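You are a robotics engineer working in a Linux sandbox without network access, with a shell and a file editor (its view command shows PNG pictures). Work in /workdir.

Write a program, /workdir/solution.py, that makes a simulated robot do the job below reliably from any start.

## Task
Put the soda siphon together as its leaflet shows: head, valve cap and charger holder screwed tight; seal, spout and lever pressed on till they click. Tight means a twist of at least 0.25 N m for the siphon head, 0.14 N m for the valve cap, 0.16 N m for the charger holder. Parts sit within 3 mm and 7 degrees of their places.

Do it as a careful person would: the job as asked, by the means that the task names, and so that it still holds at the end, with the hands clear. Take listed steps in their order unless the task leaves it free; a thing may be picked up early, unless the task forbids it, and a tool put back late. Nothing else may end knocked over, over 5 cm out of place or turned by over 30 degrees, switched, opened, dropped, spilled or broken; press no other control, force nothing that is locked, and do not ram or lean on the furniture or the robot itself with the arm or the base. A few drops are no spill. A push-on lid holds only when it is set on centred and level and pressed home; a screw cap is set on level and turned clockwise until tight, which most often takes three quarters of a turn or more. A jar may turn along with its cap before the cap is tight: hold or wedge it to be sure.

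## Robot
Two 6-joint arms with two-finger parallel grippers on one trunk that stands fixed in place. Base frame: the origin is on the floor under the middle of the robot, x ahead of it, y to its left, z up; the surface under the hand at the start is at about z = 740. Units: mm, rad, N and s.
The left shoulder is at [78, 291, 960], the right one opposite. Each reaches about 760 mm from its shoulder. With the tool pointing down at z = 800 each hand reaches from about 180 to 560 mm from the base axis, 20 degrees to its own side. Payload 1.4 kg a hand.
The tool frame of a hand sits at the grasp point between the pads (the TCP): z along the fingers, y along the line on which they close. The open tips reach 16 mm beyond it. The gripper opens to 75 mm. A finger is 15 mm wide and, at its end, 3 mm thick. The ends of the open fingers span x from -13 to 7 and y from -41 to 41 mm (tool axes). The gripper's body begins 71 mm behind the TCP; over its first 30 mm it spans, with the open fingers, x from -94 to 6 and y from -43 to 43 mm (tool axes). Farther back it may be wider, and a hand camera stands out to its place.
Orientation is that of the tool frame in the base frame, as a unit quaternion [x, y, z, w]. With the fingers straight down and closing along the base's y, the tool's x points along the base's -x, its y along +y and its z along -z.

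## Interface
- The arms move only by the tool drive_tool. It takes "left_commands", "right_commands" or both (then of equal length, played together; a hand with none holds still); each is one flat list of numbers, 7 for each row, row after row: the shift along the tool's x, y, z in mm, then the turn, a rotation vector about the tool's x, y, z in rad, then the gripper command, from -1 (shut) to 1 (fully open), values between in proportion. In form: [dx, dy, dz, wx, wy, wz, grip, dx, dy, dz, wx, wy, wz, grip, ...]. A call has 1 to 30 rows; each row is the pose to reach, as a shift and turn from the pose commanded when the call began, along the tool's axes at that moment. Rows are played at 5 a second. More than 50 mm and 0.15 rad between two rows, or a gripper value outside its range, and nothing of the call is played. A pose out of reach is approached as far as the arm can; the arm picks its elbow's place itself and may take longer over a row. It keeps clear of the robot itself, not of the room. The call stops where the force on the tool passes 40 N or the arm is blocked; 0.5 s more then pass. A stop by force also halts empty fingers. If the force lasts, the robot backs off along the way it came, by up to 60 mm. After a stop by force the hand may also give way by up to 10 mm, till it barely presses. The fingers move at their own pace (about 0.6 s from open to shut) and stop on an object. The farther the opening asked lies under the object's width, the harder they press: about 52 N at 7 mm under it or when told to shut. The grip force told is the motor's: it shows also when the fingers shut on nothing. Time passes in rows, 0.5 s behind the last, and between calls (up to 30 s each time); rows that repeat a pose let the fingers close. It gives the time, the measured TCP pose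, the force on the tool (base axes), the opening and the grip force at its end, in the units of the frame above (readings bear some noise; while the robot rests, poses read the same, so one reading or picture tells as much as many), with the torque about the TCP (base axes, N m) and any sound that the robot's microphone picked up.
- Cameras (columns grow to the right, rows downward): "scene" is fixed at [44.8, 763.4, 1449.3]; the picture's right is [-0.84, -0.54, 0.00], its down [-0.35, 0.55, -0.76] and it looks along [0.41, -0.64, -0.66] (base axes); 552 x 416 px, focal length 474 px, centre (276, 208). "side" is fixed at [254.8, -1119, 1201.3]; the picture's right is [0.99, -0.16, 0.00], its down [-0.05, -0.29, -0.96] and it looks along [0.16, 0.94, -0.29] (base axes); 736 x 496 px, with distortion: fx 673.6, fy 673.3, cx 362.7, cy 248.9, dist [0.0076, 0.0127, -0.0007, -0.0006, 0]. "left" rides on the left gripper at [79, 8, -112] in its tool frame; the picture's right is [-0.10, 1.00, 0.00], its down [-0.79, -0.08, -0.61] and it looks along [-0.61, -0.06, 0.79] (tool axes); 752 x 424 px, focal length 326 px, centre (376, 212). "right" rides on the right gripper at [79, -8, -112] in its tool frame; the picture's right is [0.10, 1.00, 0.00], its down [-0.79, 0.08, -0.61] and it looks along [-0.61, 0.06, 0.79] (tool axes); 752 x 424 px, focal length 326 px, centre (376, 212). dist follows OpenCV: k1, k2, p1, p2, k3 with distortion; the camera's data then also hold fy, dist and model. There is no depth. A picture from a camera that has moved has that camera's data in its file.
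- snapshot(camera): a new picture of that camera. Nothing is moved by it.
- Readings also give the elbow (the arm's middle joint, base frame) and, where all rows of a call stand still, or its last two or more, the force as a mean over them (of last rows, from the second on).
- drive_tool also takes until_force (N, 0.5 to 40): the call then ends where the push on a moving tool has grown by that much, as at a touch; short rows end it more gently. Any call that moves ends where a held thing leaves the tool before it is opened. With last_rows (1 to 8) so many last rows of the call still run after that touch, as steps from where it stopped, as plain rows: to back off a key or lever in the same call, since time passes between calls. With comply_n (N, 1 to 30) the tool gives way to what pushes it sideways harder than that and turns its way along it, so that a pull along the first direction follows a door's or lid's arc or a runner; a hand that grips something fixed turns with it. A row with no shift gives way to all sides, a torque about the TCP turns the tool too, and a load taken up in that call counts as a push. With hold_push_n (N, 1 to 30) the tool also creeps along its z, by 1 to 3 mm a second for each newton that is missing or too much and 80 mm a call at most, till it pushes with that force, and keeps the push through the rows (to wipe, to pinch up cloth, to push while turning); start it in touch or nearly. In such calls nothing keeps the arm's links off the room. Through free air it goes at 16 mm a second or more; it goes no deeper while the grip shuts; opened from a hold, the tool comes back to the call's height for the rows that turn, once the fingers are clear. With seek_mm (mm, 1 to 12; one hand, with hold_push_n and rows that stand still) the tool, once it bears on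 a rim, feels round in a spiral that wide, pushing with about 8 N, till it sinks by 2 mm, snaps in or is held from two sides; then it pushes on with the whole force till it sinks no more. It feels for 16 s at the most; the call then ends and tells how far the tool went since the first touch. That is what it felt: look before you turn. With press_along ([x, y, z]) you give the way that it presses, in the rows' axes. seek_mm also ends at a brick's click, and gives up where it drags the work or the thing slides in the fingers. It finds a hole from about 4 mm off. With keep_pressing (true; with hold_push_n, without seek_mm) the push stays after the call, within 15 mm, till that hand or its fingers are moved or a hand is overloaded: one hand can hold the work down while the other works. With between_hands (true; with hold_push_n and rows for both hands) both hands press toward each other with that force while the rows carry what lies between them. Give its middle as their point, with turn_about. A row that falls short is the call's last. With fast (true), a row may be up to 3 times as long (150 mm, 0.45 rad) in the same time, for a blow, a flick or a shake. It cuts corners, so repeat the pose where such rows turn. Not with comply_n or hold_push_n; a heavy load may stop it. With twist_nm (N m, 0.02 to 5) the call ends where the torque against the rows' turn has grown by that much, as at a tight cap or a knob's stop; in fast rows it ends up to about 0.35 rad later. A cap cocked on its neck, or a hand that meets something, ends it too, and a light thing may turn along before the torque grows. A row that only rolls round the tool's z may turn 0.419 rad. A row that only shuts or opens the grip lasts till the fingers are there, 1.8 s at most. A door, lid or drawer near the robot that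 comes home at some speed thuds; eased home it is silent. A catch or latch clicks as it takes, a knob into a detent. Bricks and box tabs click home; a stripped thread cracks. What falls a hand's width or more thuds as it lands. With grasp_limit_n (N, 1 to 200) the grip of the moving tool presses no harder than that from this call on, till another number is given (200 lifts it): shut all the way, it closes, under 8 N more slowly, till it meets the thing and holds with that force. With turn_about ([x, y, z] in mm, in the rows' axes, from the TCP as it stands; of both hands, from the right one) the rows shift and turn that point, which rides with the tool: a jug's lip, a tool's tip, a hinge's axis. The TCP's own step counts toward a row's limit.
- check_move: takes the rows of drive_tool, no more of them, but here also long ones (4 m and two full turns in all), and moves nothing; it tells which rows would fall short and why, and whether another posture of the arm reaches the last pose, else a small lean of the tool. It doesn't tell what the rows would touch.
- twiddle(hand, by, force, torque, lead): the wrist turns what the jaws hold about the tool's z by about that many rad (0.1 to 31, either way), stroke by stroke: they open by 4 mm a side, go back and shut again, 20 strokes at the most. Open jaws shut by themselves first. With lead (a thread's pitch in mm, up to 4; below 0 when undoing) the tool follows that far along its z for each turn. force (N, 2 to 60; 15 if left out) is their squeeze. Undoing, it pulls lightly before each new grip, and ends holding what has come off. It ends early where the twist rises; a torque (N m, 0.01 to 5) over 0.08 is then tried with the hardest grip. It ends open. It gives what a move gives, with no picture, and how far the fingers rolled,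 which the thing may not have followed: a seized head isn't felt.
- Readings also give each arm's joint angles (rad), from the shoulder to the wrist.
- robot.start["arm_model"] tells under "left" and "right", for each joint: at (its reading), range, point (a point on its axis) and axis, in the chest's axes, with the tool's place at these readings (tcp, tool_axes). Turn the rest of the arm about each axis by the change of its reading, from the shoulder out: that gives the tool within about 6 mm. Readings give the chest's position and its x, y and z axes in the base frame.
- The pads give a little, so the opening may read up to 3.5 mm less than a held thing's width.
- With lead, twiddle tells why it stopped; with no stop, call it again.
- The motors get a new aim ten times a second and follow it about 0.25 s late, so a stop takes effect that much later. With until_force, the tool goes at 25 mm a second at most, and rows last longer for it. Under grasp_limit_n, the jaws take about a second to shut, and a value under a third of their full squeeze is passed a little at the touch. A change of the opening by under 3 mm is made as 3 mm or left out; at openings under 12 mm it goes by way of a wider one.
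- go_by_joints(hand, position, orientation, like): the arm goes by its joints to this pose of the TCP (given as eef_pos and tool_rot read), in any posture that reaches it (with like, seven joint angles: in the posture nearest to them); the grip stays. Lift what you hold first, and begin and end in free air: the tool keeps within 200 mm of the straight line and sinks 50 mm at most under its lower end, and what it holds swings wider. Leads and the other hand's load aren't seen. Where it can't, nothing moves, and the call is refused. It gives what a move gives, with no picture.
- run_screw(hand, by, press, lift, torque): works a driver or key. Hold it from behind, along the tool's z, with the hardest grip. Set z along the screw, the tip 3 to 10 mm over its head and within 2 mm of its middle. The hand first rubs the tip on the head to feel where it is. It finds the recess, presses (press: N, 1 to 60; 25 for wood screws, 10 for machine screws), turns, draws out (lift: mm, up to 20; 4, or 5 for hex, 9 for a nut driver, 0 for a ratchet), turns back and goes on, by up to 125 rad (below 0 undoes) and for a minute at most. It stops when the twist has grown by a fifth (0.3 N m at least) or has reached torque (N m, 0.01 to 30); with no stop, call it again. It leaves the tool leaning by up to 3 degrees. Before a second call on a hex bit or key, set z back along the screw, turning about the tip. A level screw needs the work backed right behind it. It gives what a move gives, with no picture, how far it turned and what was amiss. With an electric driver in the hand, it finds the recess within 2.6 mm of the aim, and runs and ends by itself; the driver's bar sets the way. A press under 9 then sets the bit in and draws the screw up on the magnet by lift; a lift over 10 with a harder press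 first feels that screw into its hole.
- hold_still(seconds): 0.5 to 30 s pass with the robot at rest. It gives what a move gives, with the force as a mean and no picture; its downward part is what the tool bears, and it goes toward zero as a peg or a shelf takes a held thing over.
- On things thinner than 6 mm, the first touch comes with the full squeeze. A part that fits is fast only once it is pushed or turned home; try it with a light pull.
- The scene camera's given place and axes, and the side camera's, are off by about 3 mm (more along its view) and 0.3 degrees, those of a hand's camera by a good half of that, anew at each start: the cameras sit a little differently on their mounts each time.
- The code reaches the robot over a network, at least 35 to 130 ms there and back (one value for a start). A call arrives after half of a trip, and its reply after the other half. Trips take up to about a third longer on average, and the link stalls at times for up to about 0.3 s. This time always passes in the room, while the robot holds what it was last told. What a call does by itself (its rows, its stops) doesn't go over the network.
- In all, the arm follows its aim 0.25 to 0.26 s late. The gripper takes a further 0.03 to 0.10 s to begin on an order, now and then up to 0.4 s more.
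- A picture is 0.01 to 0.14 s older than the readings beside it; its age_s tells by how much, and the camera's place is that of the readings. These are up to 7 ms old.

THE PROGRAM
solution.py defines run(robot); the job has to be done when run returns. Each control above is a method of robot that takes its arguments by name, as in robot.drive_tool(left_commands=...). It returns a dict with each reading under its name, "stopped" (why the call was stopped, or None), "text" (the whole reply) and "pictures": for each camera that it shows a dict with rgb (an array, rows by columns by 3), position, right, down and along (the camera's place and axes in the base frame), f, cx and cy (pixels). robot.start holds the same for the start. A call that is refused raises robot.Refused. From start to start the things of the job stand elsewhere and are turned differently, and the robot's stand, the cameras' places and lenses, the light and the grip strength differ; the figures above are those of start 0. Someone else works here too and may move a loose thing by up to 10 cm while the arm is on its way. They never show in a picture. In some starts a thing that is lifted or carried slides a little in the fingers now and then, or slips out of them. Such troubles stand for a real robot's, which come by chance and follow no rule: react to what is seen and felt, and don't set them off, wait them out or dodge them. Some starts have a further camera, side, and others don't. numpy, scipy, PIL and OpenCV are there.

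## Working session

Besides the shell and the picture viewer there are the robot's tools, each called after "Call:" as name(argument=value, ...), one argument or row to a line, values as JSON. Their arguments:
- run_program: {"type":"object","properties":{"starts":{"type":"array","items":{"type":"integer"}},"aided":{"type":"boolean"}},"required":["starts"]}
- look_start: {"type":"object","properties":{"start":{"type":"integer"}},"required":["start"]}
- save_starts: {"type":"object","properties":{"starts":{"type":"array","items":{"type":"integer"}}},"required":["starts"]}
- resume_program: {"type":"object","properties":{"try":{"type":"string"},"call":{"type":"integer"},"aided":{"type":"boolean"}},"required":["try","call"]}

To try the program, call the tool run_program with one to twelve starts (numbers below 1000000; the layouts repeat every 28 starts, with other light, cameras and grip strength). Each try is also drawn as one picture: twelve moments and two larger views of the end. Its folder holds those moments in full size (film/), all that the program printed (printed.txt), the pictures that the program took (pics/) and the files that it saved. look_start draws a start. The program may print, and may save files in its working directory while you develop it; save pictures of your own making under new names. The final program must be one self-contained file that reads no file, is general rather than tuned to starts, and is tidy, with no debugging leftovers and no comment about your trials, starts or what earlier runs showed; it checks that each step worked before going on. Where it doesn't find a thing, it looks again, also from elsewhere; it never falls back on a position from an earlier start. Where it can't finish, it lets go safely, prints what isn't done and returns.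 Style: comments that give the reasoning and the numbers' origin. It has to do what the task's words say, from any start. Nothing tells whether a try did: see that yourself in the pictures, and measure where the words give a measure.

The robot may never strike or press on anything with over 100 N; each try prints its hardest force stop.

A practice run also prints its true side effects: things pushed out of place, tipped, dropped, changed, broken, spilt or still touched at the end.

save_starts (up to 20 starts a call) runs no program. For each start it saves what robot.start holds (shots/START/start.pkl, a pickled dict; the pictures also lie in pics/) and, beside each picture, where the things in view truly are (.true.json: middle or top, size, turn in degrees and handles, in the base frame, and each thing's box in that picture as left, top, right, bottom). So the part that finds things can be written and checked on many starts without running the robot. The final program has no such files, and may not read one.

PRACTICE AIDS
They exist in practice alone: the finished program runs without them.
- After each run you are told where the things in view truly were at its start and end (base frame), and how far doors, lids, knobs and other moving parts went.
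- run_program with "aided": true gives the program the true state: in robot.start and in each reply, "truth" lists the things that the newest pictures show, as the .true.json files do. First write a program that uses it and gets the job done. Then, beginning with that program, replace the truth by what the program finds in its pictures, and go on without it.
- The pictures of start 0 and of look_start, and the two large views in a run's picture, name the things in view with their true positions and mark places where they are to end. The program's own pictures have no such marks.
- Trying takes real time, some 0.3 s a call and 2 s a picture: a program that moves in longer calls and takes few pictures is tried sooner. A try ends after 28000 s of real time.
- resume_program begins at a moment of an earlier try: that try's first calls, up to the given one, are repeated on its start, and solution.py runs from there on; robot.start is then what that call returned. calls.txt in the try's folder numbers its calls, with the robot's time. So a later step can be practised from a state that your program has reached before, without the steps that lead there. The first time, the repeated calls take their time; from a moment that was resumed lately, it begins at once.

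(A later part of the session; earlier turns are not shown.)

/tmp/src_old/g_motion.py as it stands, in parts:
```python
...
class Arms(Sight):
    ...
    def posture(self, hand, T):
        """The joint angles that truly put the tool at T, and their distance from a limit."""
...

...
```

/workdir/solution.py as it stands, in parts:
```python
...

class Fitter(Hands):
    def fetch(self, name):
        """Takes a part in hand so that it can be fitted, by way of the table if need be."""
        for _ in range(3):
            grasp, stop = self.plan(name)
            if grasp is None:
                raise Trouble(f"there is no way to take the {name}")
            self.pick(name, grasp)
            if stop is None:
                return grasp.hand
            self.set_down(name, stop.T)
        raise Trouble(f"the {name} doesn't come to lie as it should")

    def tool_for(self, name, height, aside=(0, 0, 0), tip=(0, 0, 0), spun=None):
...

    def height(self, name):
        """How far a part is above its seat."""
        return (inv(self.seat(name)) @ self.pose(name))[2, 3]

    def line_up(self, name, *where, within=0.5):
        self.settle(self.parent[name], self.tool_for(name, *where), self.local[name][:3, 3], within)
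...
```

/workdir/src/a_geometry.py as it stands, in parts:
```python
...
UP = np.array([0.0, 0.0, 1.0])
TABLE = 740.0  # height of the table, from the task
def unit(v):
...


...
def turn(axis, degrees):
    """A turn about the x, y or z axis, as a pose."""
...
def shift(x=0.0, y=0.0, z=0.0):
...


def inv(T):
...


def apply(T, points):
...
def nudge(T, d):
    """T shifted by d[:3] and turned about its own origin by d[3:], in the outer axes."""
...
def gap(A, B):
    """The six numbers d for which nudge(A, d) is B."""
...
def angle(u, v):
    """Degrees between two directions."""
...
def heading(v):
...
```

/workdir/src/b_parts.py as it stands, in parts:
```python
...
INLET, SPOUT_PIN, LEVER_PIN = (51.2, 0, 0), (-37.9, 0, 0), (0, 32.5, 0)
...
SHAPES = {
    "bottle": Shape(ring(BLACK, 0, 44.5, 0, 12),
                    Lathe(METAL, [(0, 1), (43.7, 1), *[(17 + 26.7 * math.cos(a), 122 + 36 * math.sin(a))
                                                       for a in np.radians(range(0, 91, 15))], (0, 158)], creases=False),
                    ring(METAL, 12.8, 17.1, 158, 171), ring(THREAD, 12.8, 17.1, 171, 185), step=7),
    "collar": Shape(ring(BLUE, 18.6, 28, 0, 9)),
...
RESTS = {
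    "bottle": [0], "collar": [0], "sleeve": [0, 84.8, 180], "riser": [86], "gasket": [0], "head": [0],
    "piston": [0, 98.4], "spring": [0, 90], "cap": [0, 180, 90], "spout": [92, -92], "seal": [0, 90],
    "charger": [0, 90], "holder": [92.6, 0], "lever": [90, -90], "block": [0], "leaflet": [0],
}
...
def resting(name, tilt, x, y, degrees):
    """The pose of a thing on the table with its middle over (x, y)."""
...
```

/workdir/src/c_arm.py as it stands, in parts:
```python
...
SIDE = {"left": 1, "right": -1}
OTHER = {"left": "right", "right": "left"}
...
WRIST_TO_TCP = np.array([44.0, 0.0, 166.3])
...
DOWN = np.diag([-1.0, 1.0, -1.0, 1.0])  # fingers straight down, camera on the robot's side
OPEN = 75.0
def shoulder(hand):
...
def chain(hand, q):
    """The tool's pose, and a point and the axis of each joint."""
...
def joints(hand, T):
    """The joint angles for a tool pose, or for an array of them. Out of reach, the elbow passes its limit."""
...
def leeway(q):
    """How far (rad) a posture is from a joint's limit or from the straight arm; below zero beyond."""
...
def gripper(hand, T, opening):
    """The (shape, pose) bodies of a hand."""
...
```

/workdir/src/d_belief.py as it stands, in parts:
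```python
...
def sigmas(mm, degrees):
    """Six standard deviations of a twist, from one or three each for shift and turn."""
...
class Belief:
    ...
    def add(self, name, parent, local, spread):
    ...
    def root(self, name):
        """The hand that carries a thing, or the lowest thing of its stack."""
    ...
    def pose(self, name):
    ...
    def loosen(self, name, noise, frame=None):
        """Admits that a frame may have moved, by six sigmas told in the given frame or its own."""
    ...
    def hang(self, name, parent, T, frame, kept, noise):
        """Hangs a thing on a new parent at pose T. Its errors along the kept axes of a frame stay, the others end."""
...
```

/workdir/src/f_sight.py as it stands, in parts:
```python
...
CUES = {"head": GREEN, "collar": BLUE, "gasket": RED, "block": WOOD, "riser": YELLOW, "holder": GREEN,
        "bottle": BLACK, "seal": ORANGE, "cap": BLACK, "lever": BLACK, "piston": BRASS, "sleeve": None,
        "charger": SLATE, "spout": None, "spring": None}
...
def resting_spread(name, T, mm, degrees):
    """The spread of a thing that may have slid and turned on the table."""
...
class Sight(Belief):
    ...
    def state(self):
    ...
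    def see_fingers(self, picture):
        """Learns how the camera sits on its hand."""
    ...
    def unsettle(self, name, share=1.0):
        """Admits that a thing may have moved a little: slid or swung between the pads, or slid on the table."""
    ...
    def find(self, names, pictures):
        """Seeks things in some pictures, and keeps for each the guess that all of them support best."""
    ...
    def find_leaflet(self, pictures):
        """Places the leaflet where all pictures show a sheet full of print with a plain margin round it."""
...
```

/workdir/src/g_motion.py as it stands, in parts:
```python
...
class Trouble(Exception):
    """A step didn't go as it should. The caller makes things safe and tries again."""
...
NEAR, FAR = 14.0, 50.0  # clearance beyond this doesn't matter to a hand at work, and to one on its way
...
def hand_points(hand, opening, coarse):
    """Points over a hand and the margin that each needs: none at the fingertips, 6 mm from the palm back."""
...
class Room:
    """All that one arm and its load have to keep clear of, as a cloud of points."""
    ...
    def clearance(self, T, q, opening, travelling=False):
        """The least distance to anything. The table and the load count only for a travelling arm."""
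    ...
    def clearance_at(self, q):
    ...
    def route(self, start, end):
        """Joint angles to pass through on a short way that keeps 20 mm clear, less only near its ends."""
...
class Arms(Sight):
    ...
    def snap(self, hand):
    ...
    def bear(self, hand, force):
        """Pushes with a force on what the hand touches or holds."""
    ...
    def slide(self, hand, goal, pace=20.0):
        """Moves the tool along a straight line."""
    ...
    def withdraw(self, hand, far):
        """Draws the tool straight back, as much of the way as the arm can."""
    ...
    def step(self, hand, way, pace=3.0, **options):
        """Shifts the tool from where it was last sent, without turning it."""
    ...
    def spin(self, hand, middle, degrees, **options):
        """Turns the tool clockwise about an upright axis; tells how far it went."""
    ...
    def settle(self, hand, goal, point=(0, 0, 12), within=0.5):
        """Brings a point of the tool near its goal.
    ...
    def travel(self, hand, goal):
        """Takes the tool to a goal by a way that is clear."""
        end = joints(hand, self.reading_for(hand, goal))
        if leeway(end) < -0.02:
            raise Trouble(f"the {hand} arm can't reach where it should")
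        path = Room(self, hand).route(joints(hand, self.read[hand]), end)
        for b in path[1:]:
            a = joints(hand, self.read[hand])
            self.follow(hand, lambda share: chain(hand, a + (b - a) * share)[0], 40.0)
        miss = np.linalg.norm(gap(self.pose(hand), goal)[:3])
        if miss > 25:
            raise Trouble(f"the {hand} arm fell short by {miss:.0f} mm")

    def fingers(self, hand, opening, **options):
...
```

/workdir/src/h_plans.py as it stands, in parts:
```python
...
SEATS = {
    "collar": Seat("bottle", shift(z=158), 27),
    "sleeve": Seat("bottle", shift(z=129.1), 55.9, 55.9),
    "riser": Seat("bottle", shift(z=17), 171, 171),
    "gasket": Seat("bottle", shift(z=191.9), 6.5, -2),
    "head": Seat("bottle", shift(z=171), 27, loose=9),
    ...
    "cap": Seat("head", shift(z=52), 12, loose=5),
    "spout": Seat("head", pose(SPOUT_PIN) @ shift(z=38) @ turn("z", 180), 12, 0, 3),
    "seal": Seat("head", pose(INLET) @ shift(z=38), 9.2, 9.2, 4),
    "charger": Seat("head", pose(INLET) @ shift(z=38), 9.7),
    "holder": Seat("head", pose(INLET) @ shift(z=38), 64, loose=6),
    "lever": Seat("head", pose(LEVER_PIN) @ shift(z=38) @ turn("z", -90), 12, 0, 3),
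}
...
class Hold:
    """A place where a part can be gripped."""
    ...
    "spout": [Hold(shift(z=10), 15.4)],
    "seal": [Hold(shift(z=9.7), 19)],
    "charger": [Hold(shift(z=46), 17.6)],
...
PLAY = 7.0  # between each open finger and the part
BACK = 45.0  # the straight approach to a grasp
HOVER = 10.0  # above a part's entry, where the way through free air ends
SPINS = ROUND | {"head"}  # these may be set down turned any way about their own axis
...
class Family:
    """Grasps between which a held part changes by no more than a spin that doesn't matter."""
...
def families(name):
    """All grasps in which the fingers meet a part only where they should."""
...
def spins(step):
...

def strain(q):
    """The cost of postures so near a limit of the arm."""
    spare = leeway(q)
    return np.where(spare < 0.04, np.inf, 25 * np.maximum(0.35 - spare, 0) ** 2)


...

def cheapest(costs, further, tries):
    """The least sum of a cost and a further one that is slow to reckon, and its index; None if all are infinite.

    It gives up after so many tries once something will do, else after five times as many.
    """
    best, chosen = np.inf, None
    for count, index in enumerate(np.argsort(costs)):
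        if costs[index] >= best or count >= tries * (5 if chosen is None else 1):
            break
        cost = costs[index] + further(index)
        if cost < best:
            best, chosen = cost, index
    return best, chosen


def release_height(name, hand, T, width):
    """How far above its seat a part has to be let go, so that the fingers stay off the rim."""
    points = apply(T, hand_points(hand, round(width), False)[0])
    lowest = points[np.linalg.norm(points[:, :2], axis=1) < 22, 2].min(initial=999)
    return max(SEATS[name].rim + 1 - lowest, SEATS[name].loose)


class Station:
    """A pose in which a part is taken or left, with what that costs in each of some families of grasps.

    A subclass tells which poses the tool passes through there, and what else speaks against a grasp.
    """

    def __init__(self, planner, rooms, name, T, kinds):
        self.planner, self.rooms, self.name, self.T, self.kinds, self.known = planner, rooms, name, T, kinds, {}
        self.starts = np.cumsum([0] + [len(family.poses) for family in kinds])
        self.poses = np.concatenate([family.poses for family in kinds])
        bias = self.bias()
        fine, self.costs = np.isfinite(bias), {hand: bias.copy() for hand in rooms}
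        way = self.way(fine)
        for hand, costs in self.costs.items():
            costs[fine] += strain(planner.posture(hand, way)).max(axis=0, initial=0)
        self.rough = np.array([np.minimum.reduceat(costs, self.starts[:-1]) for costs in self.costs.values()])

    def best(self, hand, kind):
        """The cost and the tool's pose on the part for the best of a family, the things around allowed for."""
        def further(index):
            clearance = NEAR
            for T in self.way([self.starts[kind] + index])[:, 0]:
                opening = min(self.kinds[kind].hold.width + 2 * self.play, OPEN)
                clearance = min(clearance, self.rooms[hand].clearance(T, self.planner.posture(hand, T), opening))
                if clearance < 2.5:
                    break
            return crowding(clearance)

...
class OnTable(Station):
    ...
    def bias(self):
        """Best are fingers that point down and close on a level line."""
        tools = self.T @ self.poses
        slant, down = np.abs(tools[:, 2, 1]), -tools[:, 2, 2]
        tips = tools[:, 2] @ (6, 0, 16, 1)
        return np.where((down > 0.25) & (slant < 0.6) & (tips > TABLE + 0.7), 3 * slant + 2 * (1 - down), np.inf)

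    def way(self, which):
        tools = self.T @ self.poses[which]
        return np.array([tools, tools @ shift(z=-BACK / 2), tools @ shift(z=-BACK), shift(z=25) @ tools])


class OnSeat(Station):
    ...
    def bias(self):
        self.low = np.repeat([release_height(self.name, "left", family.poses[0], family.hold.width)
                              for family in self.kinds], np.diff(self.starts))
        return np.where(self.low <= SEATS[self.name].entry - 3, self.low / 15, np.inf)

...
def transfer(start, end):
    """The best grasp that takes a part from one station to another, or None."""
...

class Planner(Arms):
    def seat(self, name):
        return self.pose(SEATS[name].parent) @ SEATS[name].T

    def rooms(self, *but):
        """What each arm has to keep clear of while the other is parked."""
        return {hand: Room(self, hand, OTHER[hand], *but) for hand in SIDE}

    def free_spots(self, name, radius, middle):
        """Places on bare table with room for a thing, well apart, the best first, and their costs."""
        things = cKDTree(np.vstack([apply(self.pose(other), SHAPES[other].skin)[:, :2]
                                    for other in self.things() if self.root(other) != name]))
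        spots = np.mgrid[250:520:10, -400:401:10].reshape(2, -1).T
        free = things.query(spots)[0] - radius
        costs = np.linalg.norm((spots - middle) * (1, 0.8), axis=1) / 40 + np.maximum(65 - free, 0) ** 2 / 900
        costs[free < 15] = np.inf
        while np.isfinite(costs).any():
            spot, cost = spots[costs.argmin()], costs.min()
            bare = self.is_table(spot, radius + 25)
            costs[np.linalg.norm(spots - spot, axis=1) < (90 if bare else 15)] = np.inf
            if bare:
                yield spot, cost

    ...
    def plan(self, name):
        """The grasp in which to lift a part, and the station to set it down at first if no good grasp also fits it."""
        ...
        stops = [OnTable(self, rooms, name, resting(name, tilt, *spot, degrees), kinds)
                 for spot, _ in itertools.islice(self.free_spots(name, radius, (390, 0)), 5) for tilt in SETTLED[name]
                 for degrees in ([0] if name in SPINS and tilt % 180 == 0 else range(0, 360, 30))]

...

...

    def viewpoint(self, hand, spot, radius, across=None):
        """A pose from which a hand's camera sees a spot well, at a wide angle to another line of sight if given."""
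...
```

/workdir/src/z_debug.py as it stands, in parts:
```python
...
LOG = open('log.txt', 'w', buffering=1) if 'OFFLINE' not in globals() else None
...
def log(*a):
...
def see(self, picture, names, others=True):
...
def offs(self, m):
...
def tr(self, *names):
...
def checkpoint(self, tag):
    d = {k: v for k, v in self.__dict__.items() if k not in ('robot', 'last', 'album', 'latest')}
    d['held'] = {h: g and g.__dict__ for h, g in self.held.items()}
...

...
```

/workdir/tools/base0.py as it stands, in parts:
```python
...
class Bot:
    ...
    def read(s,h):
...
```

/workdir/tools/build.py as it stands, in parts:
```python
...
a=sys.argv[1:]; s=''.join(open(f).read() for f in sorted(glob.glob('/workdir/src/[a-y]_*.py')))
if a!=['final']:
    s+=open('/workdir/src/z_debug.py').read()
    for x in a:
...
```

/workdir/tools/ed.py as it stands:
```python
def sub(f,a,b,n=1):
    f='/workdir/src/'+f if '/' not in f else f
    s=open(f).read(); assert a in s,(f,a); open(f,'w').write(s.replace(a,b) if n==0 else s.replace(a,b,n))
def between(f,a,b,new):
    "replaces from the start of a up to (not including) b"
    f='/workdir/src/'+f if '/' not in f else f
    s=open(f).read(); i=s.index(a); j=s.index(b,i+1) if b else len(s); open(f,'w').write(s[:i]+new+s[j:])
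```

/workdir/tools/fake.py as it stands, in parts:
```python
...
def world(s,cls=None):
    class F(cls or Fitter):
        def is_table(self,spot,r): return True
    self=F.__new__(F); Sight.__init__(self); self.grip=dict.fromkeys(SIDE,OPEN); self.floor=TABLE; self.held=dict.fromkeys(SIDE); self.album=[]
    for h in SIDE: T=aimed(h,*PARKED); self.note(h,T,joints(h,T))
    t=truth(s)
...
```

View /workdir/view/a.png

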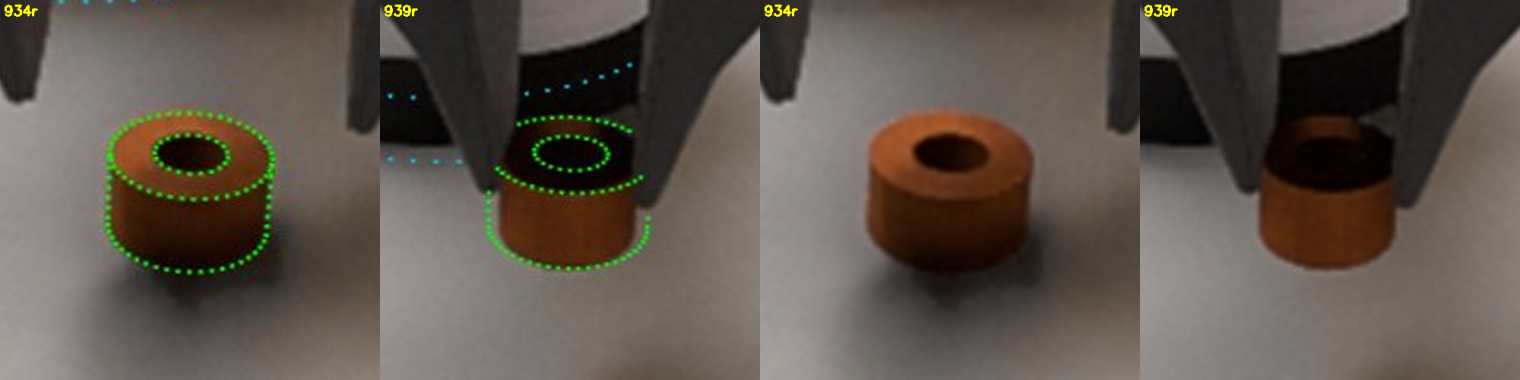

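```bash
cd /workdir; cp -r src /tmp/src_bak1; cat > /tmp/p.py <<'E'
exec(open('/workdir/tools/ed.py').read())
# ---- plans
sub('h_plans.py','''pose(SPOUT_PIN) @ shift(z=38) @ turn("z", 180), 12, 0, 3)''','''pose(SPOUT_PIN) @ shift(z=40) @ turn("z", 180), 10, -2, 2)''')
sub('h_plans.py','''pose(LEVER_PIN) @ shift(z=38) @ turn("z", -90), 12, 0, 3)''','''pose(LEVER_PIN) @ shift(z=40) @ turn("z", -90), 10, -2, 2)''')
sub('h_plans.py','''shift(z=38), 9.2, 9.2, 4)''','''shift(z=38), 9.2, 8.7, 3)''')
sub('h_plans.py','''"seal": [Hold(shift(z=9.7), 19)],''','''"seal": [Hold(shift(z=10), 19)],''')
between('h_plans.py','def strain(q)','def cheapest(','''def strain(q, margin=0.05):
    """The cost of postures so near a limit of the arm."""
    spare = leeway(q)
    return np.where(spare < margin, np.inf, 25 * np.maximum(0.35 - spare, 0) ** 2)


def crowding(clearance, margin=2.5):
    return np.inf if clearance < margin else (NEAR - clearance) ** 2 / 60


''')
between('h_plans.py','def release_height(','class Station','''def release_height(name, T, width):
    """How far above its seat a part has to be let go, so that the fingers stay off the rim."""
    points = apply(T, hand_points("left", round(width), False)[0])
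    lowest = points[np.linalg.norm(points[:, :2], axis=1) < 22, 2].min(initial=999)
    return max(SEATS[name].rim + 1 - lowest, SEATS[name].loose)


''')
sub('h_plans.py','''    A subclass tells which poses the tool passes through there, and what else speaks against a grasp.
    """

    def __init__(self, planner, rooms, name, T, kinds):
        self.planner, self.rooms, self.name, self.T, self.kinds, self.known = planner, rooms, name, T, kinds, {}
''','''    A subclass tells which poses the tool passes through there, and what else speaks against a grasp.
    A plan keeps full margins; once the part is in hand, a small share of them has to do.
    """

    def __init__(self, planner, rooms, name, T, kinds, share=1.0):
        self.planner, self.rooms, self.name, self.T, self.kinds, self.known = planner, rooms, name, T, kinds, {}
        self.share = share
''')
sub('h_plans.py','''        bias = self.bias()
''','''        bias = self.bias() + np.repeat(planner.whim(len(kinds)), np.diff(self.starts))
''')
sub('h_plans.py','''strain(planner.posture(hand, way)).max(axis=0, initial=0)''','''strain(planner.posture(hand, way), 0.07 * share - 0.02).max(axis=0, initial=0)''')
sub('h_plans.py','''                if clearance < 2.5:
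                    break
            return crowding(clearance)''','''                if clearance < 2.5 * self.share:
                    break
            return crowding(clearance, 2.5 * self.share)''')
sub('h_plans.py','''        return np.where((down > 0.25) & (slant < 0.6) & (tips > TABLE + 0.7), 3 * slant + 2 * (1 - down), np.inf)''','''        fine = (down > 0.25 * self.share) & (slant < 0.7 - 0.1 * self.share) & (tips > TABLE + 0.7 * self.share)
        return np.where(fine, 3 * slant + 2 * (1 - down), np.inf)''')
between('h_plans.py','        self.low = np.repeat(','    def way(self, which):\n        tools, entry','''        self.low = np.repeat([release_height(self.name, family.poses[0], family.hold.width) for family in self.kinds],
                             np.diff(self.starts))
        return np.where(self.low <= SEATS[self.name].entry - 1 - 2 * self.share, self.low / 15, np.inf)

''')
between('h_plans.py','class Planner(Arms):','    def seat(','''class Planner(Arms):
    def __init__(self, robot):
        super().__init__(robot)
        self.setbacks, self.chance = 0, np.random.default_rng(0)

    def whim(self, count):
        """Costs by chance, which grow with each setback in a step, so that what failed isn't just repeated."""
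        return 0.5 * max(self.setbacks - 1, 0) * self.chance.random(count)

''')
between('h_plans.py','    def free_spots(','        costs[free < 15]','''    def free_spots(self, name, radius):
        """Places on bare table with room for a thing, well apart, the best first."""
        things = cKDTree(np.vstack([apply(self.pose(other), SHAPES[other].skin)[:, :2]
                                    for other in self.things() if self.root(other) != name]))
        spots = np.mgrid[250:520:10, -400:401:10].reshape(2, -1).T
        free = things.query(spots)[0] - radius
        costs = np.maximum(65 - free, 0) ** 2 / 900
        costs += np.linalg.norm((spots - (320 if name == "bottle" else 390, 0)) * (1, 0.8), axis=1) / 40
        if name == "bottle":
            # Up at the head, the fingers can point down only within 385 mm of a shoulder.
            costs += np.maximum(np.linalg.norm(np.abs(spots) - shoulder("left")[:2], axis=1) - 370, 0) / 15
''')
sub('h_plans.py','''            spot, cost = spots[costs.argmin()], costs.min()
''','''            spot = spots[costs.argmin()]
''')
sub('h_plans.py','yield spot, cost','yield spot')
sub('h_plans.py','''for spot, _ in itertools.islice(self.free_spots(name, radius, (390, 0)), 5)''','''for spot in itertools.islice(self.free_spots(name, radius), 5)''')
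# ---- motion
sub('g_motion.py','''        path = Room(self, hand).route(joints(hand, self.read[hand]), end)
''','''        path = Room(self, hand).route(joints(hand, self.read[hand]), end)
''')
E
python /tmp/p.py
cat > src/i_skills.py <<'E'


# ---------------------------------------------------------------------------
# Looking, picking up and setting down
# ---------------------------------------------------------------------------

def aimed(hand, x, y, z, yaw, lean):
    """A tool pose of the left hand, or its mirror image for the right one."""
    return shift(x, SIDE[hand] * y, z) @ turn("z", SIDE[hand] * yaw) @ turn("y", -lean) @ DOWN


# These five views of each hand cover the table in reach, and their turns show the wrist's errors.
SURVEY = [(290, 190, 1010, 0, -2), (380, 220, 1030, 0, 14), (470, 220, 1050, 0, 30), (400, 90, 1000, 80, 0),
          (430, 330, 1000, -80, 0)]
PARKED = (300, 430, 1030, 30, 14)
SQUEEZE = {"bottle": 200, "gasket": 10, "seal": 4, "spring": 10}  # N; rubber and the spring would give


class Hands(Planner):
    def __init__(self, robot):
        super().__init__(robot)
        self.album = []  # pictures of the whole table
        self.held = dict.fromkeys(SIDE)  # the Hold that each hand grips
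        self.strayed = set()  # things that weren't where they should be

    def load(self, hand):
        return next((name for name in self.things() if self.parent[name] == hand), None)

    def look(self, hands, *wanted):
        """Takes pictures and learns from all in them. Tells which things were seen in place and which missed."""
        seen = {}
        for hand in hands:
            for name, there in self.see(self.snap(hand), wanted).items():
                seen[name] = there or seen.get(name, False)
        return seen

    def miss(self, name):
        self.strayed.add(name)
        return Trouble(f"the {name} isn't where it was")

    def park(self, hand):
        goal = aimed(hand, *PARKED)
        if np.linalg.norm(gap(self.pose(hand), goal)[:3]) > 30:
            self.travel(hand, goal)

    def survey(self, names):
        """Seeks things all over the table. Every survey after the first takes its views from a little elsewhere."""
        album, aside = [], np.array([40, 60, 15, 25, 5]) * bool(self.album)
        for hand in SIDE:
            self.park(hand)
        for hand in [hand for hand in SIDE if not self.held[hand]]:
            self.grip[hand] = OPEN
            for view in SURVEY:
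                goal = aimed(hand, *(view + aside * self.chance.uniform(-1, 1, 5)))
                q = self.posture(hand, goal)
                if leeway(q) > 0 and Room(self, hand).clearance(goal, q, OPEN, True) > 20:
                    self.travel(hand, goal)
                    album.append(self.snap(hand))
                    self.see_fingers(album[-1])
                    self.see(album[-1], [])
            self.park(hand)
        self.find(names, album)
        for picture in album:
            picture.bodies = [(SHAPES[name], self.pose(name)) for name in self.things()]
            picture.bodies += [body for hand, (T, _, opening) in picture.state.items() for body in gripper(hand, T, opening)]
        self.album = self.album or album

    def close_views(self, hand, spot, radius):
        """Goes on to each of two views of a spot that lie at a wide angle."""
        across = None
        self.park(OTHER[hand])
        self.grip[hand] = OPEN
        for _ in range(2):
            if (view := self.viewpoint(hand, spot, radius, across)) is not None:
                self.travel(hand, view)
                yield
                across = spot - self.pose(hand + " eye")[:3, 3]

    def free_hand(self, spot):
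        hand = "left" if spot[1] > 0 else "right"
        return OTHER[hand] if self.held[hand] else hand

    def inspect(self, name):
        """Finds a thing anew, in close pictures of where it was thought to be."""
        spot, pictures = apply(self.pose(name), SHAPES[name].middle), []
        hand = self.free_hand(spot)
        for _ in self.close_views(hand, spot, SHAPES[name].radius):
            pictures.append(self.snap(hand))
            self.see(pictures[-1], [])
        self.find([name], pictures)

    def seek(self, name):
        """Looks for a thing where it last was, then all over the table."""
        if name in self.parent and name != "bottle":
            self.inspect(name)
        if name not in self.parent or name == "bottle":
            self.survey([name])
            if name in self.parent and name != "bottle":
                self.inspect(name)
        if name not in self.parent:
            raise Trouble(f"the {name} is nowhere to be seen")
        self.strayed.discard(name)

    def begin(self):
        """Finds all things on the table."""
        for hand in SIDE:
            x, y, z = self.read[hand][:3, 3]
            if z < 985:
                self.slide(hand, pose((min(x, 400), y, 990), self.read[hand]))
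        self.survey([name for name in CUES if name not in self.parent])
        if "leaflet" not in self.parent:
            self.find_leaflet(self.album)
        if missing := [name for name in SEATS | {"bottle": 0} if name not in self.parent]:
            raise Trouble(f"the {missing[0]} is nowhere to be seen")
        self.floor = TABLE

    def close_in(self, name, hand, T, opening, stops):
        """Brings a hand to the pose T on a thing, looking anew when it is so many mm from there."""
        anchors = {name} | ({"head"} if self.parent[name] == "head" else set())
        for back in stops:
            self.slide(hand, self.pose(name) @ T @ shift(z=-back))
            self.unsettle(name, 1 + back / 12)
            seen = self.look([hand], *anchors)
            if not any(seen.get(anchor) for anchor in anchors):
                raise self.miss(self.root(name))
            self.grip[hand] = opening
        goal = self.pose(name) @ T
        self.slide(hand, goal, 8)
        self.settle(hand, goal, within=0.7)

    def squeeze(self, name, hand, width, force):
        self.fingers(hand, 0, grasp_limit_n=force)
        if not self.grips(hand, width):
            raise self.miss(self.root(name))

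    def grips(self, hand, width):
        """Whether the fingers have stopped on something so wide. The pads give by up to 3.5 mm."""
        return max(width - 5, 0.6) < self.opening[hand] < width + 3

    def pick(self, name, grasp):
        hand, lift = grasp.hand, 25
        if self.parent[name]:
            lift = max(SEATS[name].entry + HOVER - self.height(name), 5)
        self.park(OTHER[hand])
        self.grip[hand] = OPEN
        self.travel(hand, self.pose(name) @ grasp.T @ shift(z=-BACK))
        self.close_in(name, hand, grasp.T, grasp.opening, (BACK, 18))
        self.squeeze(name, hand, grasp.hold.width, SQUEEZE.get(name, 30))
        # The pads centre the part between them and set its sides along them.
        pads = pose(apply(self.pose(name), grasp.hold.frame[:3, 3]), self.pose(hand))
        off = apply(inv(self.pose(hand)), pads[:3, 3])[1]
        self.hang(name, hand, pose(-off * pads[:3, 1]) @ self.pose(name), pads, (1, 0, 1, 1, 1, 1),
                  sigmas((0.5, 0.2, 0.5), (0.5, 1.5, 0.5)))
        self.held[hand] = grasp.hold
        goal = shift(z=lift) @ self.pose(hand)
        self.slide(hand, goal, 8)
        self.settle(hand, goal, within=6)  # a load makes the wrist sag
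        self.look([hand], name)

    def aim(self, kind, name, T):
        """The pose, spun as suits the arm, in which to leave a held part at a station; None if there is none."""
        hand, grasp = self.parent[name], inv(self.local[name])
        family = Family(self.held[hand], 0, spins(10 if name in SPINS else 360) @ grasp)
        _, best = kind(self, {hand: Room(self, hand, OTHER[hand])}, name, T, [family], 0.2).best(hand, 0)
        return None if best is None else T @ best @ inv(grasp)

    def let_go(self, name, parent, T, spread, play):
        hand = self.parent[name]
        self.fingers(hand, self.held[hand].width + 2 * play)
        self.add(name, parent, inv(self.pose(parent)) @ T, spread)
        self.held[hand] = None

    def set_down(self, name, T=None):
        """Puts a held thing on the table: at a pose if that can be done, else wherever it can."""
        anywhere = (resting(name, tilt, *spot, degrees)
                    for spot in itertools.islice(self.free_spots(name, SHAPES[name].radius), 6)
                    for tilt in RESTS[name] for degrees in range(0, 360, 30))
        aims = (self.aim(OnTable, name, T) for T in itertools.chain([] if T is None else [T], anywhere))
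        hand, T = self.parent[name], next((T for T in aims if T is not None), None)
        if T is None:
            raise Trouble(f"the {name} can't be set down")
        self.park(OTHER[hand])
        self.travel(hand, shift(z=25) @ T @ inv(self.local[name]))
        self.unsettle(name)
        self.look([hand], name)
        goal = shift(z=4) @ T @ inv(self.local[name])
        self.slide(hand, goal, 8)
        self.step(hand, (0, 0, TABLE - 1 - apply(self.pose(name), SHAPES[name].skin)[:, 2].min()), 1.5)
        T = pose(gap(T, self.pose(name))[:3] * (1, 1, 0)) @ T
        self.let_go(name, None, T, resting_spread(name, T, 4, 4), PLAY)
        self.withdraw(hand, BACK)
        self.loosen(hand, sigmas(2, 0.3))
        if not self.look([hand], name).get(name):
            self.seek(name)

    def move_bottle(self):
        """Stands the bottle where both arms can work on it, and it is in the way of as little as may be."""
        if self.parent["bottle"]:
            return self.set_down("bottle")
        rooms, kinds = self.rooms(), families("bottle")
        here = OnTable(self, rooms, "bottle", self.pose("bottle"), kinds)
        for spot in itertools.islice(self.free_spots("bottle", 45), 4):
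            if np.linalg.norm(spot - here.T[:2, 3]) < 25:
                return
            there = OnTable(self, rooms, "bottle", shift(*spot, TABLE), kinds)
            if grasp := transfer(here, there):
                self.pick("bottle", grasp)
                return self.set_down("bottle", there.T)

    def fetch(self, name):
        """Takes a part in hand so that it can be fitted, by way of the table if need be."""
        for _ in range(3):
            grasp, stop = self.plan(name)
            if grasp is None:
                raise Trouble(f"there is no way to take the {name}")
            self.pick(name, grasp)
            if stop is None:
                return
            self.set_down(name, stop.T)
        raise Trouble(f"the {name} doesn't come to lie as it should")


# ---------------------------------------------------------------------------
# Fitting the parts
# ---------------------------------------------------------------------------

class Fitter(Hands):
    def tool_for(self, name, height, aside=(0, 0, 0), spun=None):
        """The tool's pose that has the held part above its seat."""
        seat = self.seat(name)
        if name in SPINS:
            seat = seat @ turn("z", heading((inv(seat) @ (self.pose(name) if spun is None else spun))[:3, 0]))
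        return pose(aside) @ seat @ shift(z=height) @ inv(self.local[name])

    def watch(self, hand, spot):
        """Brings the other hand's camera to see a spot from the side."""
        other = OTHER[hand]
        view = self.viewpoint(other, spot, 12, spot - self.pose(hand + " eye")[:3, 3])
        if view is not None:
            self.grip[other] = OPEN
            self.travel(other, view)

    def carry(self, name):
        """Takes a held part to just above its entry, with the other hand watching."""
        hand, entry, T = self.parent[name], SEATS[name].entry, self.aim(OnSeat, name, self.seat(name))
        if T is None:
            self.set_down(name)
            raise Trouble(f"the {name} can't be fitted as it was held")
        self.park(OTHER[hand])
        self.travel(hand, self.tool_for(name, entry + HOVER + 3, spun=T))
        self.watch(hand, apply(T, (0, 0, entry + 3)))

    def sight(self, name, doubt):
        """Looks with both cameras at a held part and its seat, which may both have moved a little."""
        hand, base = self.parent[name], SEATS[name].parent
        for share in (doubt, 4):
            self.unsettle(name, share)
            self.unsettle(base, share / 2)
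            seen = self.look([hand, OTHER[hand]], name, base)
            if seen.get(name, True) and seen.get(base, True):
                return
        if not seen.get(base, True):
            raise self.miss("bottle")
        raise Trouble(f"the {name} has turned in the fingers")

    def lower(self, name, goal, aside):
        """Lowers a held part towards a height above its seat; tells whether it got there.

        The arm is a spring of 1 to 3 N/mm, so a part that is caught shows as a lag behind the command. Short steps
        keep that lag, and the push, small.
        """
        hand, lag = self.parent[name], -1.0  # friction alone takes up a millimetre when the arm turns back
        while (now := self.height(name)) > goal + 0.7:
            way = gap(self.pose(name), self.seat(name))[:3] + aside
            down = min(2.5 if now > SEATS[name].entry - 16 or lag > 1 else 8, max(now - goal, 1.5))
            self.step(hand, (*np.clip(0.4 * way[:2], -0.5, 0.5), -down), max(down / 3, 1.3))
            lag = max(lag + down - (now - self.height(name)), 0)
            if lag > 2.8:
                return False
        return True

    def insert(self, name):
        """Pecks at a seat till the part goes in as far as the fingers allow.

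        The closest fits have 0.4 mm of play, and both the pictures and each move are off by about as much. So a
        part that is caught is lifted a little and tried again close by, in a widening pattern.
        """
        hand, level = self.parent[name], SEATS[name].entry
        self.sight(name, 1.5)
        self.slide(hand, self.tool_for(name, level + HOVER), 6)
        for peck in range(20):
            aside = 0.25 * math.sqrt(peck) * turn("z", 137.5 * peck)[:3, 0]
            if peck % 5 == 0:
                self.slide(hand, self.tool_for(name, level + 4), 4)
                self.sight(name, 0.5 if peck else 0.2)
            self.slide(hand, self.tool_for(name, level + 3, aside), 4)
            self.settle(hand, self.tool_for(name, level + 2, aside), self.local[name][:3, 3])
            goal = release_height(name, inv(self.local[name]), self.held[hand].width) + 1
            if self.lower(name, goal, aside):
                # A light part may have been pushed up between the pads instead.
                self.sight(name, 1)
                if self.height(name) < goal + 2.5:
                    return
            level = min(self.height(name) + 0.5, SEATS[name].entry)
        raise Trouble(f"the {name} doesn't go in")

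    def release(self, name):
        """Lets a part go in its seat, and checks that it stays there."""
        hand, seat = self.parent[name], SEATS[name]
        T = self.tool_for(name, seat.loose * (name in THREADS or name in CLICKS)) @ self.local[name]
        # A spout or lever droops by 6 degrees on its pin, and may swing on it.
        spread = sigmas((0.7, 0.7, 2), (1.5, 1.5, 3) if name in SPINS else (2, 5, 8))
        self.let_go(name, seat.parent, T, np.diag(spread ** 2), 3)
        self.withdraw(hand, 35)
        self.check(name, [hand, OTHER[hand]], seat.loose, 5 if name in SPINS else 12)

    def check(self, name, hands, height, tilt):
        """Makes sure that a part sits at a height above its seat, unless it is hidden in there."""
        def looks():
            yield hands
            self.loosen(name, sigmas((1.5, 1.5, 5), 5))
            yield hands
            spot = apply(self.seat(name), (0, 0, SEATS[name].entry))
            hand = self.free_hand(spot)
            for _ in self.close_views(hand, spot, 15):
                yield [hand]

        for cameras in looks():
            seen = self.look(cameras, name, SEATS[name].parent).get(name)
            off = inv(self.seat(name) @ shift(z=height)) @ self.pose(name)
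            if seen is not False and np.abs(off[:3, 3]).max() < 2.7 and angle(off[:3, 2], UP) < tilt:
                return self.seated.add(name)
        self.seated.discard(name)
        if not seen:
            self.strayed.add(name)
        raise Trouble(f"the {name} doesn't sit as it should")
E
cat > src/j_fasten.py <<'E'


# ---------------------------------------------------------------------------
# Screwing and pressing
# ---------------------------------------------------------------------------

# Where each screwed part is gripped, and the twist (N m) that the task asks for.
THREADS = {"head": (Hold(shift(z=53), 22.4), 0.25), "cap": (Hold(shift(z=11), 32), 0.14),
           "holder": (Hold(shift(z=62), 29.6), 0.16)}
# Where each part that clicks is pressed. Spout and lever are gripped, since they lock at whatever bearing they have
# when they click. The seal ends flush with its ring, so the fingertips, 10 mm apart, just bear on it.
CLICKS = {"spout": Hold(shift(z=13), 15.4, False), "seal": Hold(shift(z=9.7), 10), "lever": Hold(shift(z=39), 15.8, False)}


def from_above(middle, degrees, lean, depth):
    """Tool poses that lean about the pads' line, with the fingertips so deep beyond a point."""
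    return pose(middle) @ np.array([turn("z", a) for a in degrees]) @ turn("y", -lean) @ DOWN @ shift(-1, 0, depth - 16)


class Fastener(Fitter):
    def downward(self, hand, force):
        """A push from the fingertips that ends well within the bottle's foot, and so can't tip it."""
        way = self.pose("bottle")[:3, 3] - apply(self.pose(hand), (0, 0, 12))
        return force * unit(way * (0.7, 0.7, 1))

    def stroke(self, name, degrees=None):
        """The cost, hand, first tool pose on the seat, and sweep of the best stroke that turns a screwed part.

        With degrees, it is the whole siphon that is to turn so far, with this part for a handle.
        """
        hold, options = THREADS[name][0], []
        middle = apply(self.seat(name) @ shift(z=self.height(name) if name in self.seated else 0), hold.frame[:3, 3])
        axis = self.pose("bottle")[:3, 3] if degrees else middle
        sweeps = np.arange(0, min(degrees or 150, 150) + 10, 10)
        turns = pose(axis) @ np.array([turn("z", -a) for a in sweeps]) @ pose(-axis)
        for hand, room in self.rooms(name).items():
            for lean in (10, 15, 20, 25, 35):
                firsts = from_above(middle, range(0, 360, 10), lean, 8)
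                poses = turns[:, None] @ firsts
                postures = self.posture(hand, np.array([poses, shift(z=-10) @ poses, poses @ shift(z=-20)]))
                free = leeway(postures).min(axis=0) > 0.08
                clear = [within and room.clearance(T, q, hold.width + 2 * PLAY) > 3
                         for T, q, within in zip(firsts, postures[0, 0], free[0])]
                free &= [np.roll(clear, 0 if degrees else k) for k in range(len(sweeps))]
                sweep = 10 * free.cumprod(axis=0).sum(axis=0) - 10
                if sweep.max() >= min(40, sweeps[-1]):
                    first = np.flatnonzero(sweep == sweep.max())
                    options.append(((sweeps[-1] - sweep.max()) / 30 + lean / 15, hand,
                                    inv(self.seat(name)) @ firsts[first[len(first) // 2]], sweep.max()))
        return min(options, key=lambda option: option[0], default=(np.inf, None, None, 0))

    def reach(self, name, hand, T, opening):
        """Takes a hand to 20 mm short of a pose on the siphon."""
        if hand is None:
            raise Trouble(f"no hand can get at the {name}")
        self.park(OTHER[hand])
        self.grip[hand] = opening
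        self.travel(hand, self.seat(name) @ T @ shift(z=-20))

    def turn_siphon(self, degrees):
        """Turns the siphon clockwise on the table by its topmost screwed part, which can't come loose that way."""
        name = [name for name in THREADS if name in self.done][-1]
        width = THREADS[name][0].width
        while degrees > 7:
            _, hand, T, sweep = self.stroke(name, degrees)
            self.reach(name, hand, T, width + 2 * PLAY)
            self.close_in(name, hand, inv(self.pose(name)) @ self.seat(name) @ T, width + 2 * PLAY, (20,))
            self.squeeze(name, hand, width, 200)
            before = self.pose("head")
            turned = self.spin(hand, self.pose("bottle")[:3, 3], min(sweep, degrees))
            self.local["bottle"] = self.local["bottle"] @ turn("z", -turned)
            self.fingers(hand, width + 2 * PLAY)
            self.withdraw(hand, 25)
            self.loosen("bottle", sigmas((3, 3, 0), (0, 0, 5)))
            if not self.look([hand], "head").get("head"):
                raise self.miss("bottle")
            degrees -= max((-heading((inv(before) @ self.pose("head"))[:3, 0]) + 20) % 360 - 20, 5)

    def screw(self, name):
        """Screws a part down, stroke by stroke. All three threads take three turns."""
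        (hold, torque), seat = THREADS[name], SEATS[name]
        _, hand, T, sweep = self.stroke(name)
        self.reach(name, hand, T, hold.width + 2 * PLAY)
        first, total = (self.seat(name) @ T)[:3, :3], 0
        while total < 1500:
            middle = apply(self.pose(name), hold.frame[:3, 3])
            grasp = inv(self.pose(name)) @ pose(middle, first) @ shift(-1, 0, 8 - 16)
            self.close_in(name, hand, grasp, hold.width + 2 * PLAY, (0,) if total else (20, 0))
            self.squeeze(name, hand, hold.width, 200)
            # Pressed on the table, the bottle stands a twist of 0.025 N m for each newton.
            self.bear(hand, self.downward(hand, 12))
            middle = apply(self.pose(name), hold.frame[:3, 3])
            turned, tight = self.spin(hand, middle, sweep, twist_nm=0.15), False
            if self.last["stopped"]:
                more, tight = self.tighten(hand, middle, torque)
                turned += more
            self.bear(hand, np.zeros(3))
            self.fingers(hand, hold.width + 2 * PLAY)
            sunk = min(seat.loose * turned / 1080, self.height(name))
            self.local[name] = self.local[name] @ shift(z=-sunk) @ turn("z", -turned)
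            self.loosen(name, sigmas((0, 0, 0.3), (0, 0, 5)))
            self.unsettle(name, 3 if tight else 2)
            if tight:
                self.withdraw(hand, 25)
                return self.check(name, [hand], 0, 4)
            self.look([hand], name, "head")
            self.spin(hand, middle, -turned)
            total += max(turned, 30)
        self.seated.discard(name)
        raise Trouble(f"the thread of the {name} doesn't take")

    def tighten(self, hand, middle, torque):
        """Twists in small steps up to twice the torque. Tells how far that went and whether the torque was reached.

        The joints' friction puts up to 0.15 N m into the reading, and the bottle turns along before it can do harm.
        """
        self.bear(hand, self.downward(hand, 7 + 55 * torque))
        turned, most = 0, 0
        for _ in range(8):
            turned += self.spin(hand, middle, 2)
            most = max(most, self.last[hand + "_ft_torque"][2])
            if most > 2 * torque + 0.1:
                break
        turned += self.spin(hand, middle, -2)
        return turned, most > torque + 0.15

    def pressing(self, name):
        """The cost, hand and tool pose on the seat that suit pressing a part home."""
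        hold, options = CLICKS[name], []
        middle = apply(self.seat(name), hold.frame[:3, 3])
        bearings = np.arange(0, 360, 15 if hold.round else 180) + heading(self.seat(name)[:3, 0])
        poses = np.concatenate([from_above(middle, bearings, lean, 0) for lean in range(-15, 36, 5)])
        poses = poses @ (shift(x=-0.3) if hold.round else shift(z=7))
        line = unit((self.pose("bottle")[:3, 3] - middle) * (0.7, 0.7, 1))
        for hand, room in self.rooms(name).items():
            postures = self.posture(hand, np.array([poses, shift(z=-15) @ poses, poses @ shift(z=-25)]))
            # The wrist is soft, so it had best lie on the line of the push.
            wrists = poses[:, :3] @ np.r_[-WRIST_TO_TCP, 1] - middle
            costs = strain(postures, 0.1).max(axis=0) + np.linalg.norm(np.cross(wrists, line), axis=1) / 25
            opening = hold.width + (0 if hold.round else 2 * PLAY)
            cost, index = cheapest(costs + self.whim(len(costs)), lambda k: crowding(
                room.clearance(shift(z=4) @ poses[k], postures[0, k], opening)), 20)
            if index is not None:
                options.append((cost, hand, inv(self.seat(name)) @ poses[index]))
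        return min(options, key=lambda option: option[0], default=(np.inf, None, None))

    def press(self, name):
        hold, (_, hand, T) = CLICKS[name], self.pressing(name)
        opening = hold.width + (0 if hold.round else 2 * PLAY)
        self.reach(name, hand, T, opening)
        self.watch(hand, apply(self.pose(name), hold.frame[:3, 3]))
        self.unsettle(name, 2)
        self.look([hand, OTHER[hand]], name, "head")
        if hold.round:
            above = shift(z=self.height(name) + 3)
            self.close_in(name, hand, inv(self.pose(name)) @ self.seat(name) @ above @ T, opening, (4,))
            self.step(hand, -3 * UP, 1)
        else:
            self.close_in(name, hand, T, opening, (8,))
            self.squeeze(name, hand, hold.width, 200)
            self.straighten(name, hand)
        clicked = self.push(hand)
        self.fingers(hand, opening)
        self.withdraw(hand, 25)
        if clicked:
            self.local[name] = self.local[name] @ shift(z=-self.height(name))
        self.loosen(name, sigmas((0.2, 0.2, 1.5), 2))
        self.unsettle(name, 2)
        if not clicked:
            self.check(name, [hand, OTHER[hand]], SEATS[name].loose, 12)
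            raise Trouble(f"the {name} doesn't click")
        self.look([hand, OTHER[hand]], name, "head")

    def straighten(self, name, hand):
        """Sets a gripped part upright on its pin and turns it to its bearing."""
        for _ in range(5):
            self.loosen(name, sigmas(0.2, 2))
            self.unsettle(name, 0.5)
            seen = self.look([hand, OTHER[hand]], name, "head").get(name)
            off = gap(self.pose(name), self.seat(name)) * (0, 0, 0, 1, 1, 1)
            if seen and np.abs(off / sigmas(1, (3, 3, 1.5))).max() < 1:
                return
            straight = nudge(self.pose(name), off)
            self.slide(hand, straight @ inv(self.pose(name)) @ self.pose(hand), 4)
            self.local[name] = inv(self.pose("head")) @ straight
        raise Trouble(f"the {name} doesn't come to point the right way")

    def push(self, hand):
        """Pushes ever harder till something clicks, staying under the robot's force stop at 40 N."""
        start, way, clicked = apply(self.pose(hand), (0, 0, 16)), self.downward(hand, 1), False
        for force in range(6, 60, 3):
            reply = self.bear(hand, force * way)
            clicked = any(sound in reply.get("heard", "") for sound in ("snap", "click"))
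            slid = np.linalg.norm((apply(self.pose(hand), (0, 0, 16)) - start)[:2]) > 12
            if clicked or slid or reply["stopped"] or np.linalg.norm(reply[hand + "_ft_force"]) > 37:
                break
        self.bear(hand, np.zeros(3))
        return clicked
E
cat > src/k_job.py <<'E'


# ---------------------------------------------------------------------------
# The job
# ---------------------------------------------------------------------------

TRIES = 7  # for each step


class Job(Fastener):
    def effort(self, name):
        """The cost of what is still to do with a part, as the siphon now stands."""
        cost = self.stroke(name)[0] if name in THREADS else self.pressing(name)[0] if name in CLICKS else 0
        if name in self.seated:
            return cost
        rooms, kinds = self.rooms(name), families(name)
        here, seat = OnTable(self, rooms, name, self.pose(name), kinds), OnSeat(self, rooms, name, self.seat(name), kinds)
        # A grasp that can't be had where the part lies can be had after setting it down elsewhere.
        costs = np.minimum(here.rough, np.minimum.reduceat(here.bias(), here.starts[:-1]) + 4)
        costs += seat.rough + [family.cost for family in kinds]

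        def further(index):
            row, kind = divmod(index, len(kinds))
            return seat.best(list(rooms)[row], kind)[0] - seat.rough[row, kind]

        # What can't be fastened as it stands may yet be after another turn.
        return cheapest(costs.ravel(), further, 8)[0] + min(cost, 12)

    def orient(self, name):
        """Turns the siphon so that a seat off its axis lies well for the hands."""
        if not SEATS[name].T[:2, 3].any():
            return
        start, turns = self.local["bottle"], np.arange(0, 360, 30)

        def further(index):
            self.local["bottle"] = start @ turn("z", -turns[index])
            return self.effort(name)

        _, index = cheapest((turns > 0) * 2 + turns / 180, further, len(turns))
        self.local["bottle"] = start
        if index:
            self.turn_siphon(turns[index])

    def mount(self, name):
        if name not in self.seated:
            if self.parent[name] not in SIDE:
                self.orient(name)
                self.fetch(name)
            self.carry(name)
            self.insert(name)
            self.release(name)
        if name in THREADS or name in CLICKS:
            if self.effort(name) > 8:
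                self.orient(name)
            (self.screw if name in THREADS else self.press)(name)
        self.done.append(name)

    def recover(self):
        """Ends any push, takes the hands out of the work, and finds again what has strayed."""
        for hand in SIDE:
            name = self.load(hand)
            if self.force[hand].any():
                self.bear(hand, np.zeros(3))
            if name:
                self.fingers(hand, 0)
                if not self.grips(hand, self.held[hand].width):
                    T = resting(name, RESTS[name][0], *self.pose(name)[:2, 3], 0)
                    self.add(name, None, T, resting_spread(name, T, 5, 5))
                    self.held[hand], name = None, None
                    self.strayed.add(self.load(hand) or name)
            if name in SEATS and np.linalg.norm(gap(self.pose(name), self.seat(name))[:2]) < 15:
                self.slide(hand, shift(z=max(SEATS[name].entry + HOVER - self.height(name), 0)) @ self.pose(hand), 6)
            elif not name and Room(self, hand).clearance_at(self.q[hand]) < 15:
                self.fingers(hand, self.opening[hand] + PLAY)
                self.withdraw(hand, BACK)
        for name in sorted(self.strayed):
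            self.seek(name)

    def attempt(self, step, *args):
        """Does a step, starting over from where things stand after each setback."""
        for self.setbacks in range(TRIES):
            try:
                if self.setbacks:
                    self.recover()
                return step(*args)
            except (Trouble, self.robot.Refused) as trouble:
                print(f"Setback: {trouble}.")
        raise Trouble("too many setbacks")

    def finish(self):
        """Leaves both hands empty and clear of everything."""
        for hand in SIDE:
            if name := self.load(hand):
                self.set_down(name)
        for hand in SIDE:
            self.grip[hand] = OPEN
            self.park(hand)

    def work(self):
        self.attempt(self.begin)
        self.attempt(self.move_bottle)
        for name in SEATS:
            self.attempt(self.mount, name)


def run(robot):
    job = Job(robot)
    try:
        job.work()
    except Trouble:
        print("Not done:", ", ".join(name for name in SEATS if name not in job.done))
        job.strayed.clear()
        job.attempt(job.recover)
    else:
        print("The siphon is put together.")
    job.attempt(job.finish)
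E
cat > /tmp/p.py <<'E'
exec(open('/workdir/tools/ed.py').read())
sub('k_job.py','''                    self.held[hand], name = None, None
                    self.strayed.add(self.load(hand) or name)
''','''                    self.strayed.add(name)
                    self.held[hand] = name = None
''')
sub('h_plans.py','''    def rooms(self, *but):''','''    def height(self, name):
        """How far a part is above its seat."""
        return (inv(self.seat(name)) @ self.pose(name))[2, 3]

    def rooms(self, *but):''')
sub('i_skills.py','''class Fitter(Hands):
''','''class Fitter(Hands):
    def __init__(self, robot):
        super().__init__(robot)
        self.seated, self.done = set(), []  # parts that are on their seats, and those that need nothing more

''')
sub('z_debug.py',"if k not in ('robot', 'last', 'album', 'latest')}","if k not in ('robot', 'last', 'album', 'latest', 'chance')}")
E
python /tmp/p.py; cat > tools/e2.py <<'E'
@brief
def run(robot):
    self=start(robot,Job)
    self.done=list(SEATS)[:8]; self.seated=set(self.done)
    self.release('spout')
    for name in list(SEATS)[8:]:
        self.attempt(self.mount,name); print(name,offs(self,name).round(1),tr(self,name,'head')); checkpoint(self,name+'_done')
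    self.finish()
E
cat >> src/z_debug.py <<'E'

def traced(cls, name, tag=False):
    f = getattr(cls, name)
    def g(self, *a, **k):
        if tag and LOG: checkpoint(self, f'{self.robot.n}_{name}_{a[0] if a else ""}')
        log('>>', name, *[x for x in a if isinstance(x, (str, int, float, np.integer))]); t = time.time()
        try: r = f(self, *a, **k)
        except Trouble as e: log('!!', name, e); raise
        if name in ('tighten', 'push', 'effort'): log('<<', name, r)
        if name in ('release', 'screw', 'press'): log('<<', name, a[0], offs(self, a[0]).round(1), 'yaw', round(heading((inv(self.seat(a[0])) @ self.pose(a[0]))[:3, 0]), 1), tr(self, a[0], 'head'))
        return r
    setattr(cls, name, g)
for _n in 'survey inspect seek pick set_down carry check turn_siphon tighten straighten push orient recover effort release'.split(): traced(Job, _n)
for _n in 'mount insert screw press move_bottle'.split(): traced(Job, _n, True)
E
sed -i 's/class F(cls or Fitter)/class F(cls or Job)/; s/self.album=\[\]$/self.album=[]; self.setbacks=0; self.chance=np.random.default_rng(0); self.seated=set(); self.done=[]; self.strayed=set()/' tools/fake.py
python tools/build.py tools/e2.py 029_start2805/cp_spout_in
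```

```text
resume at call 886
```

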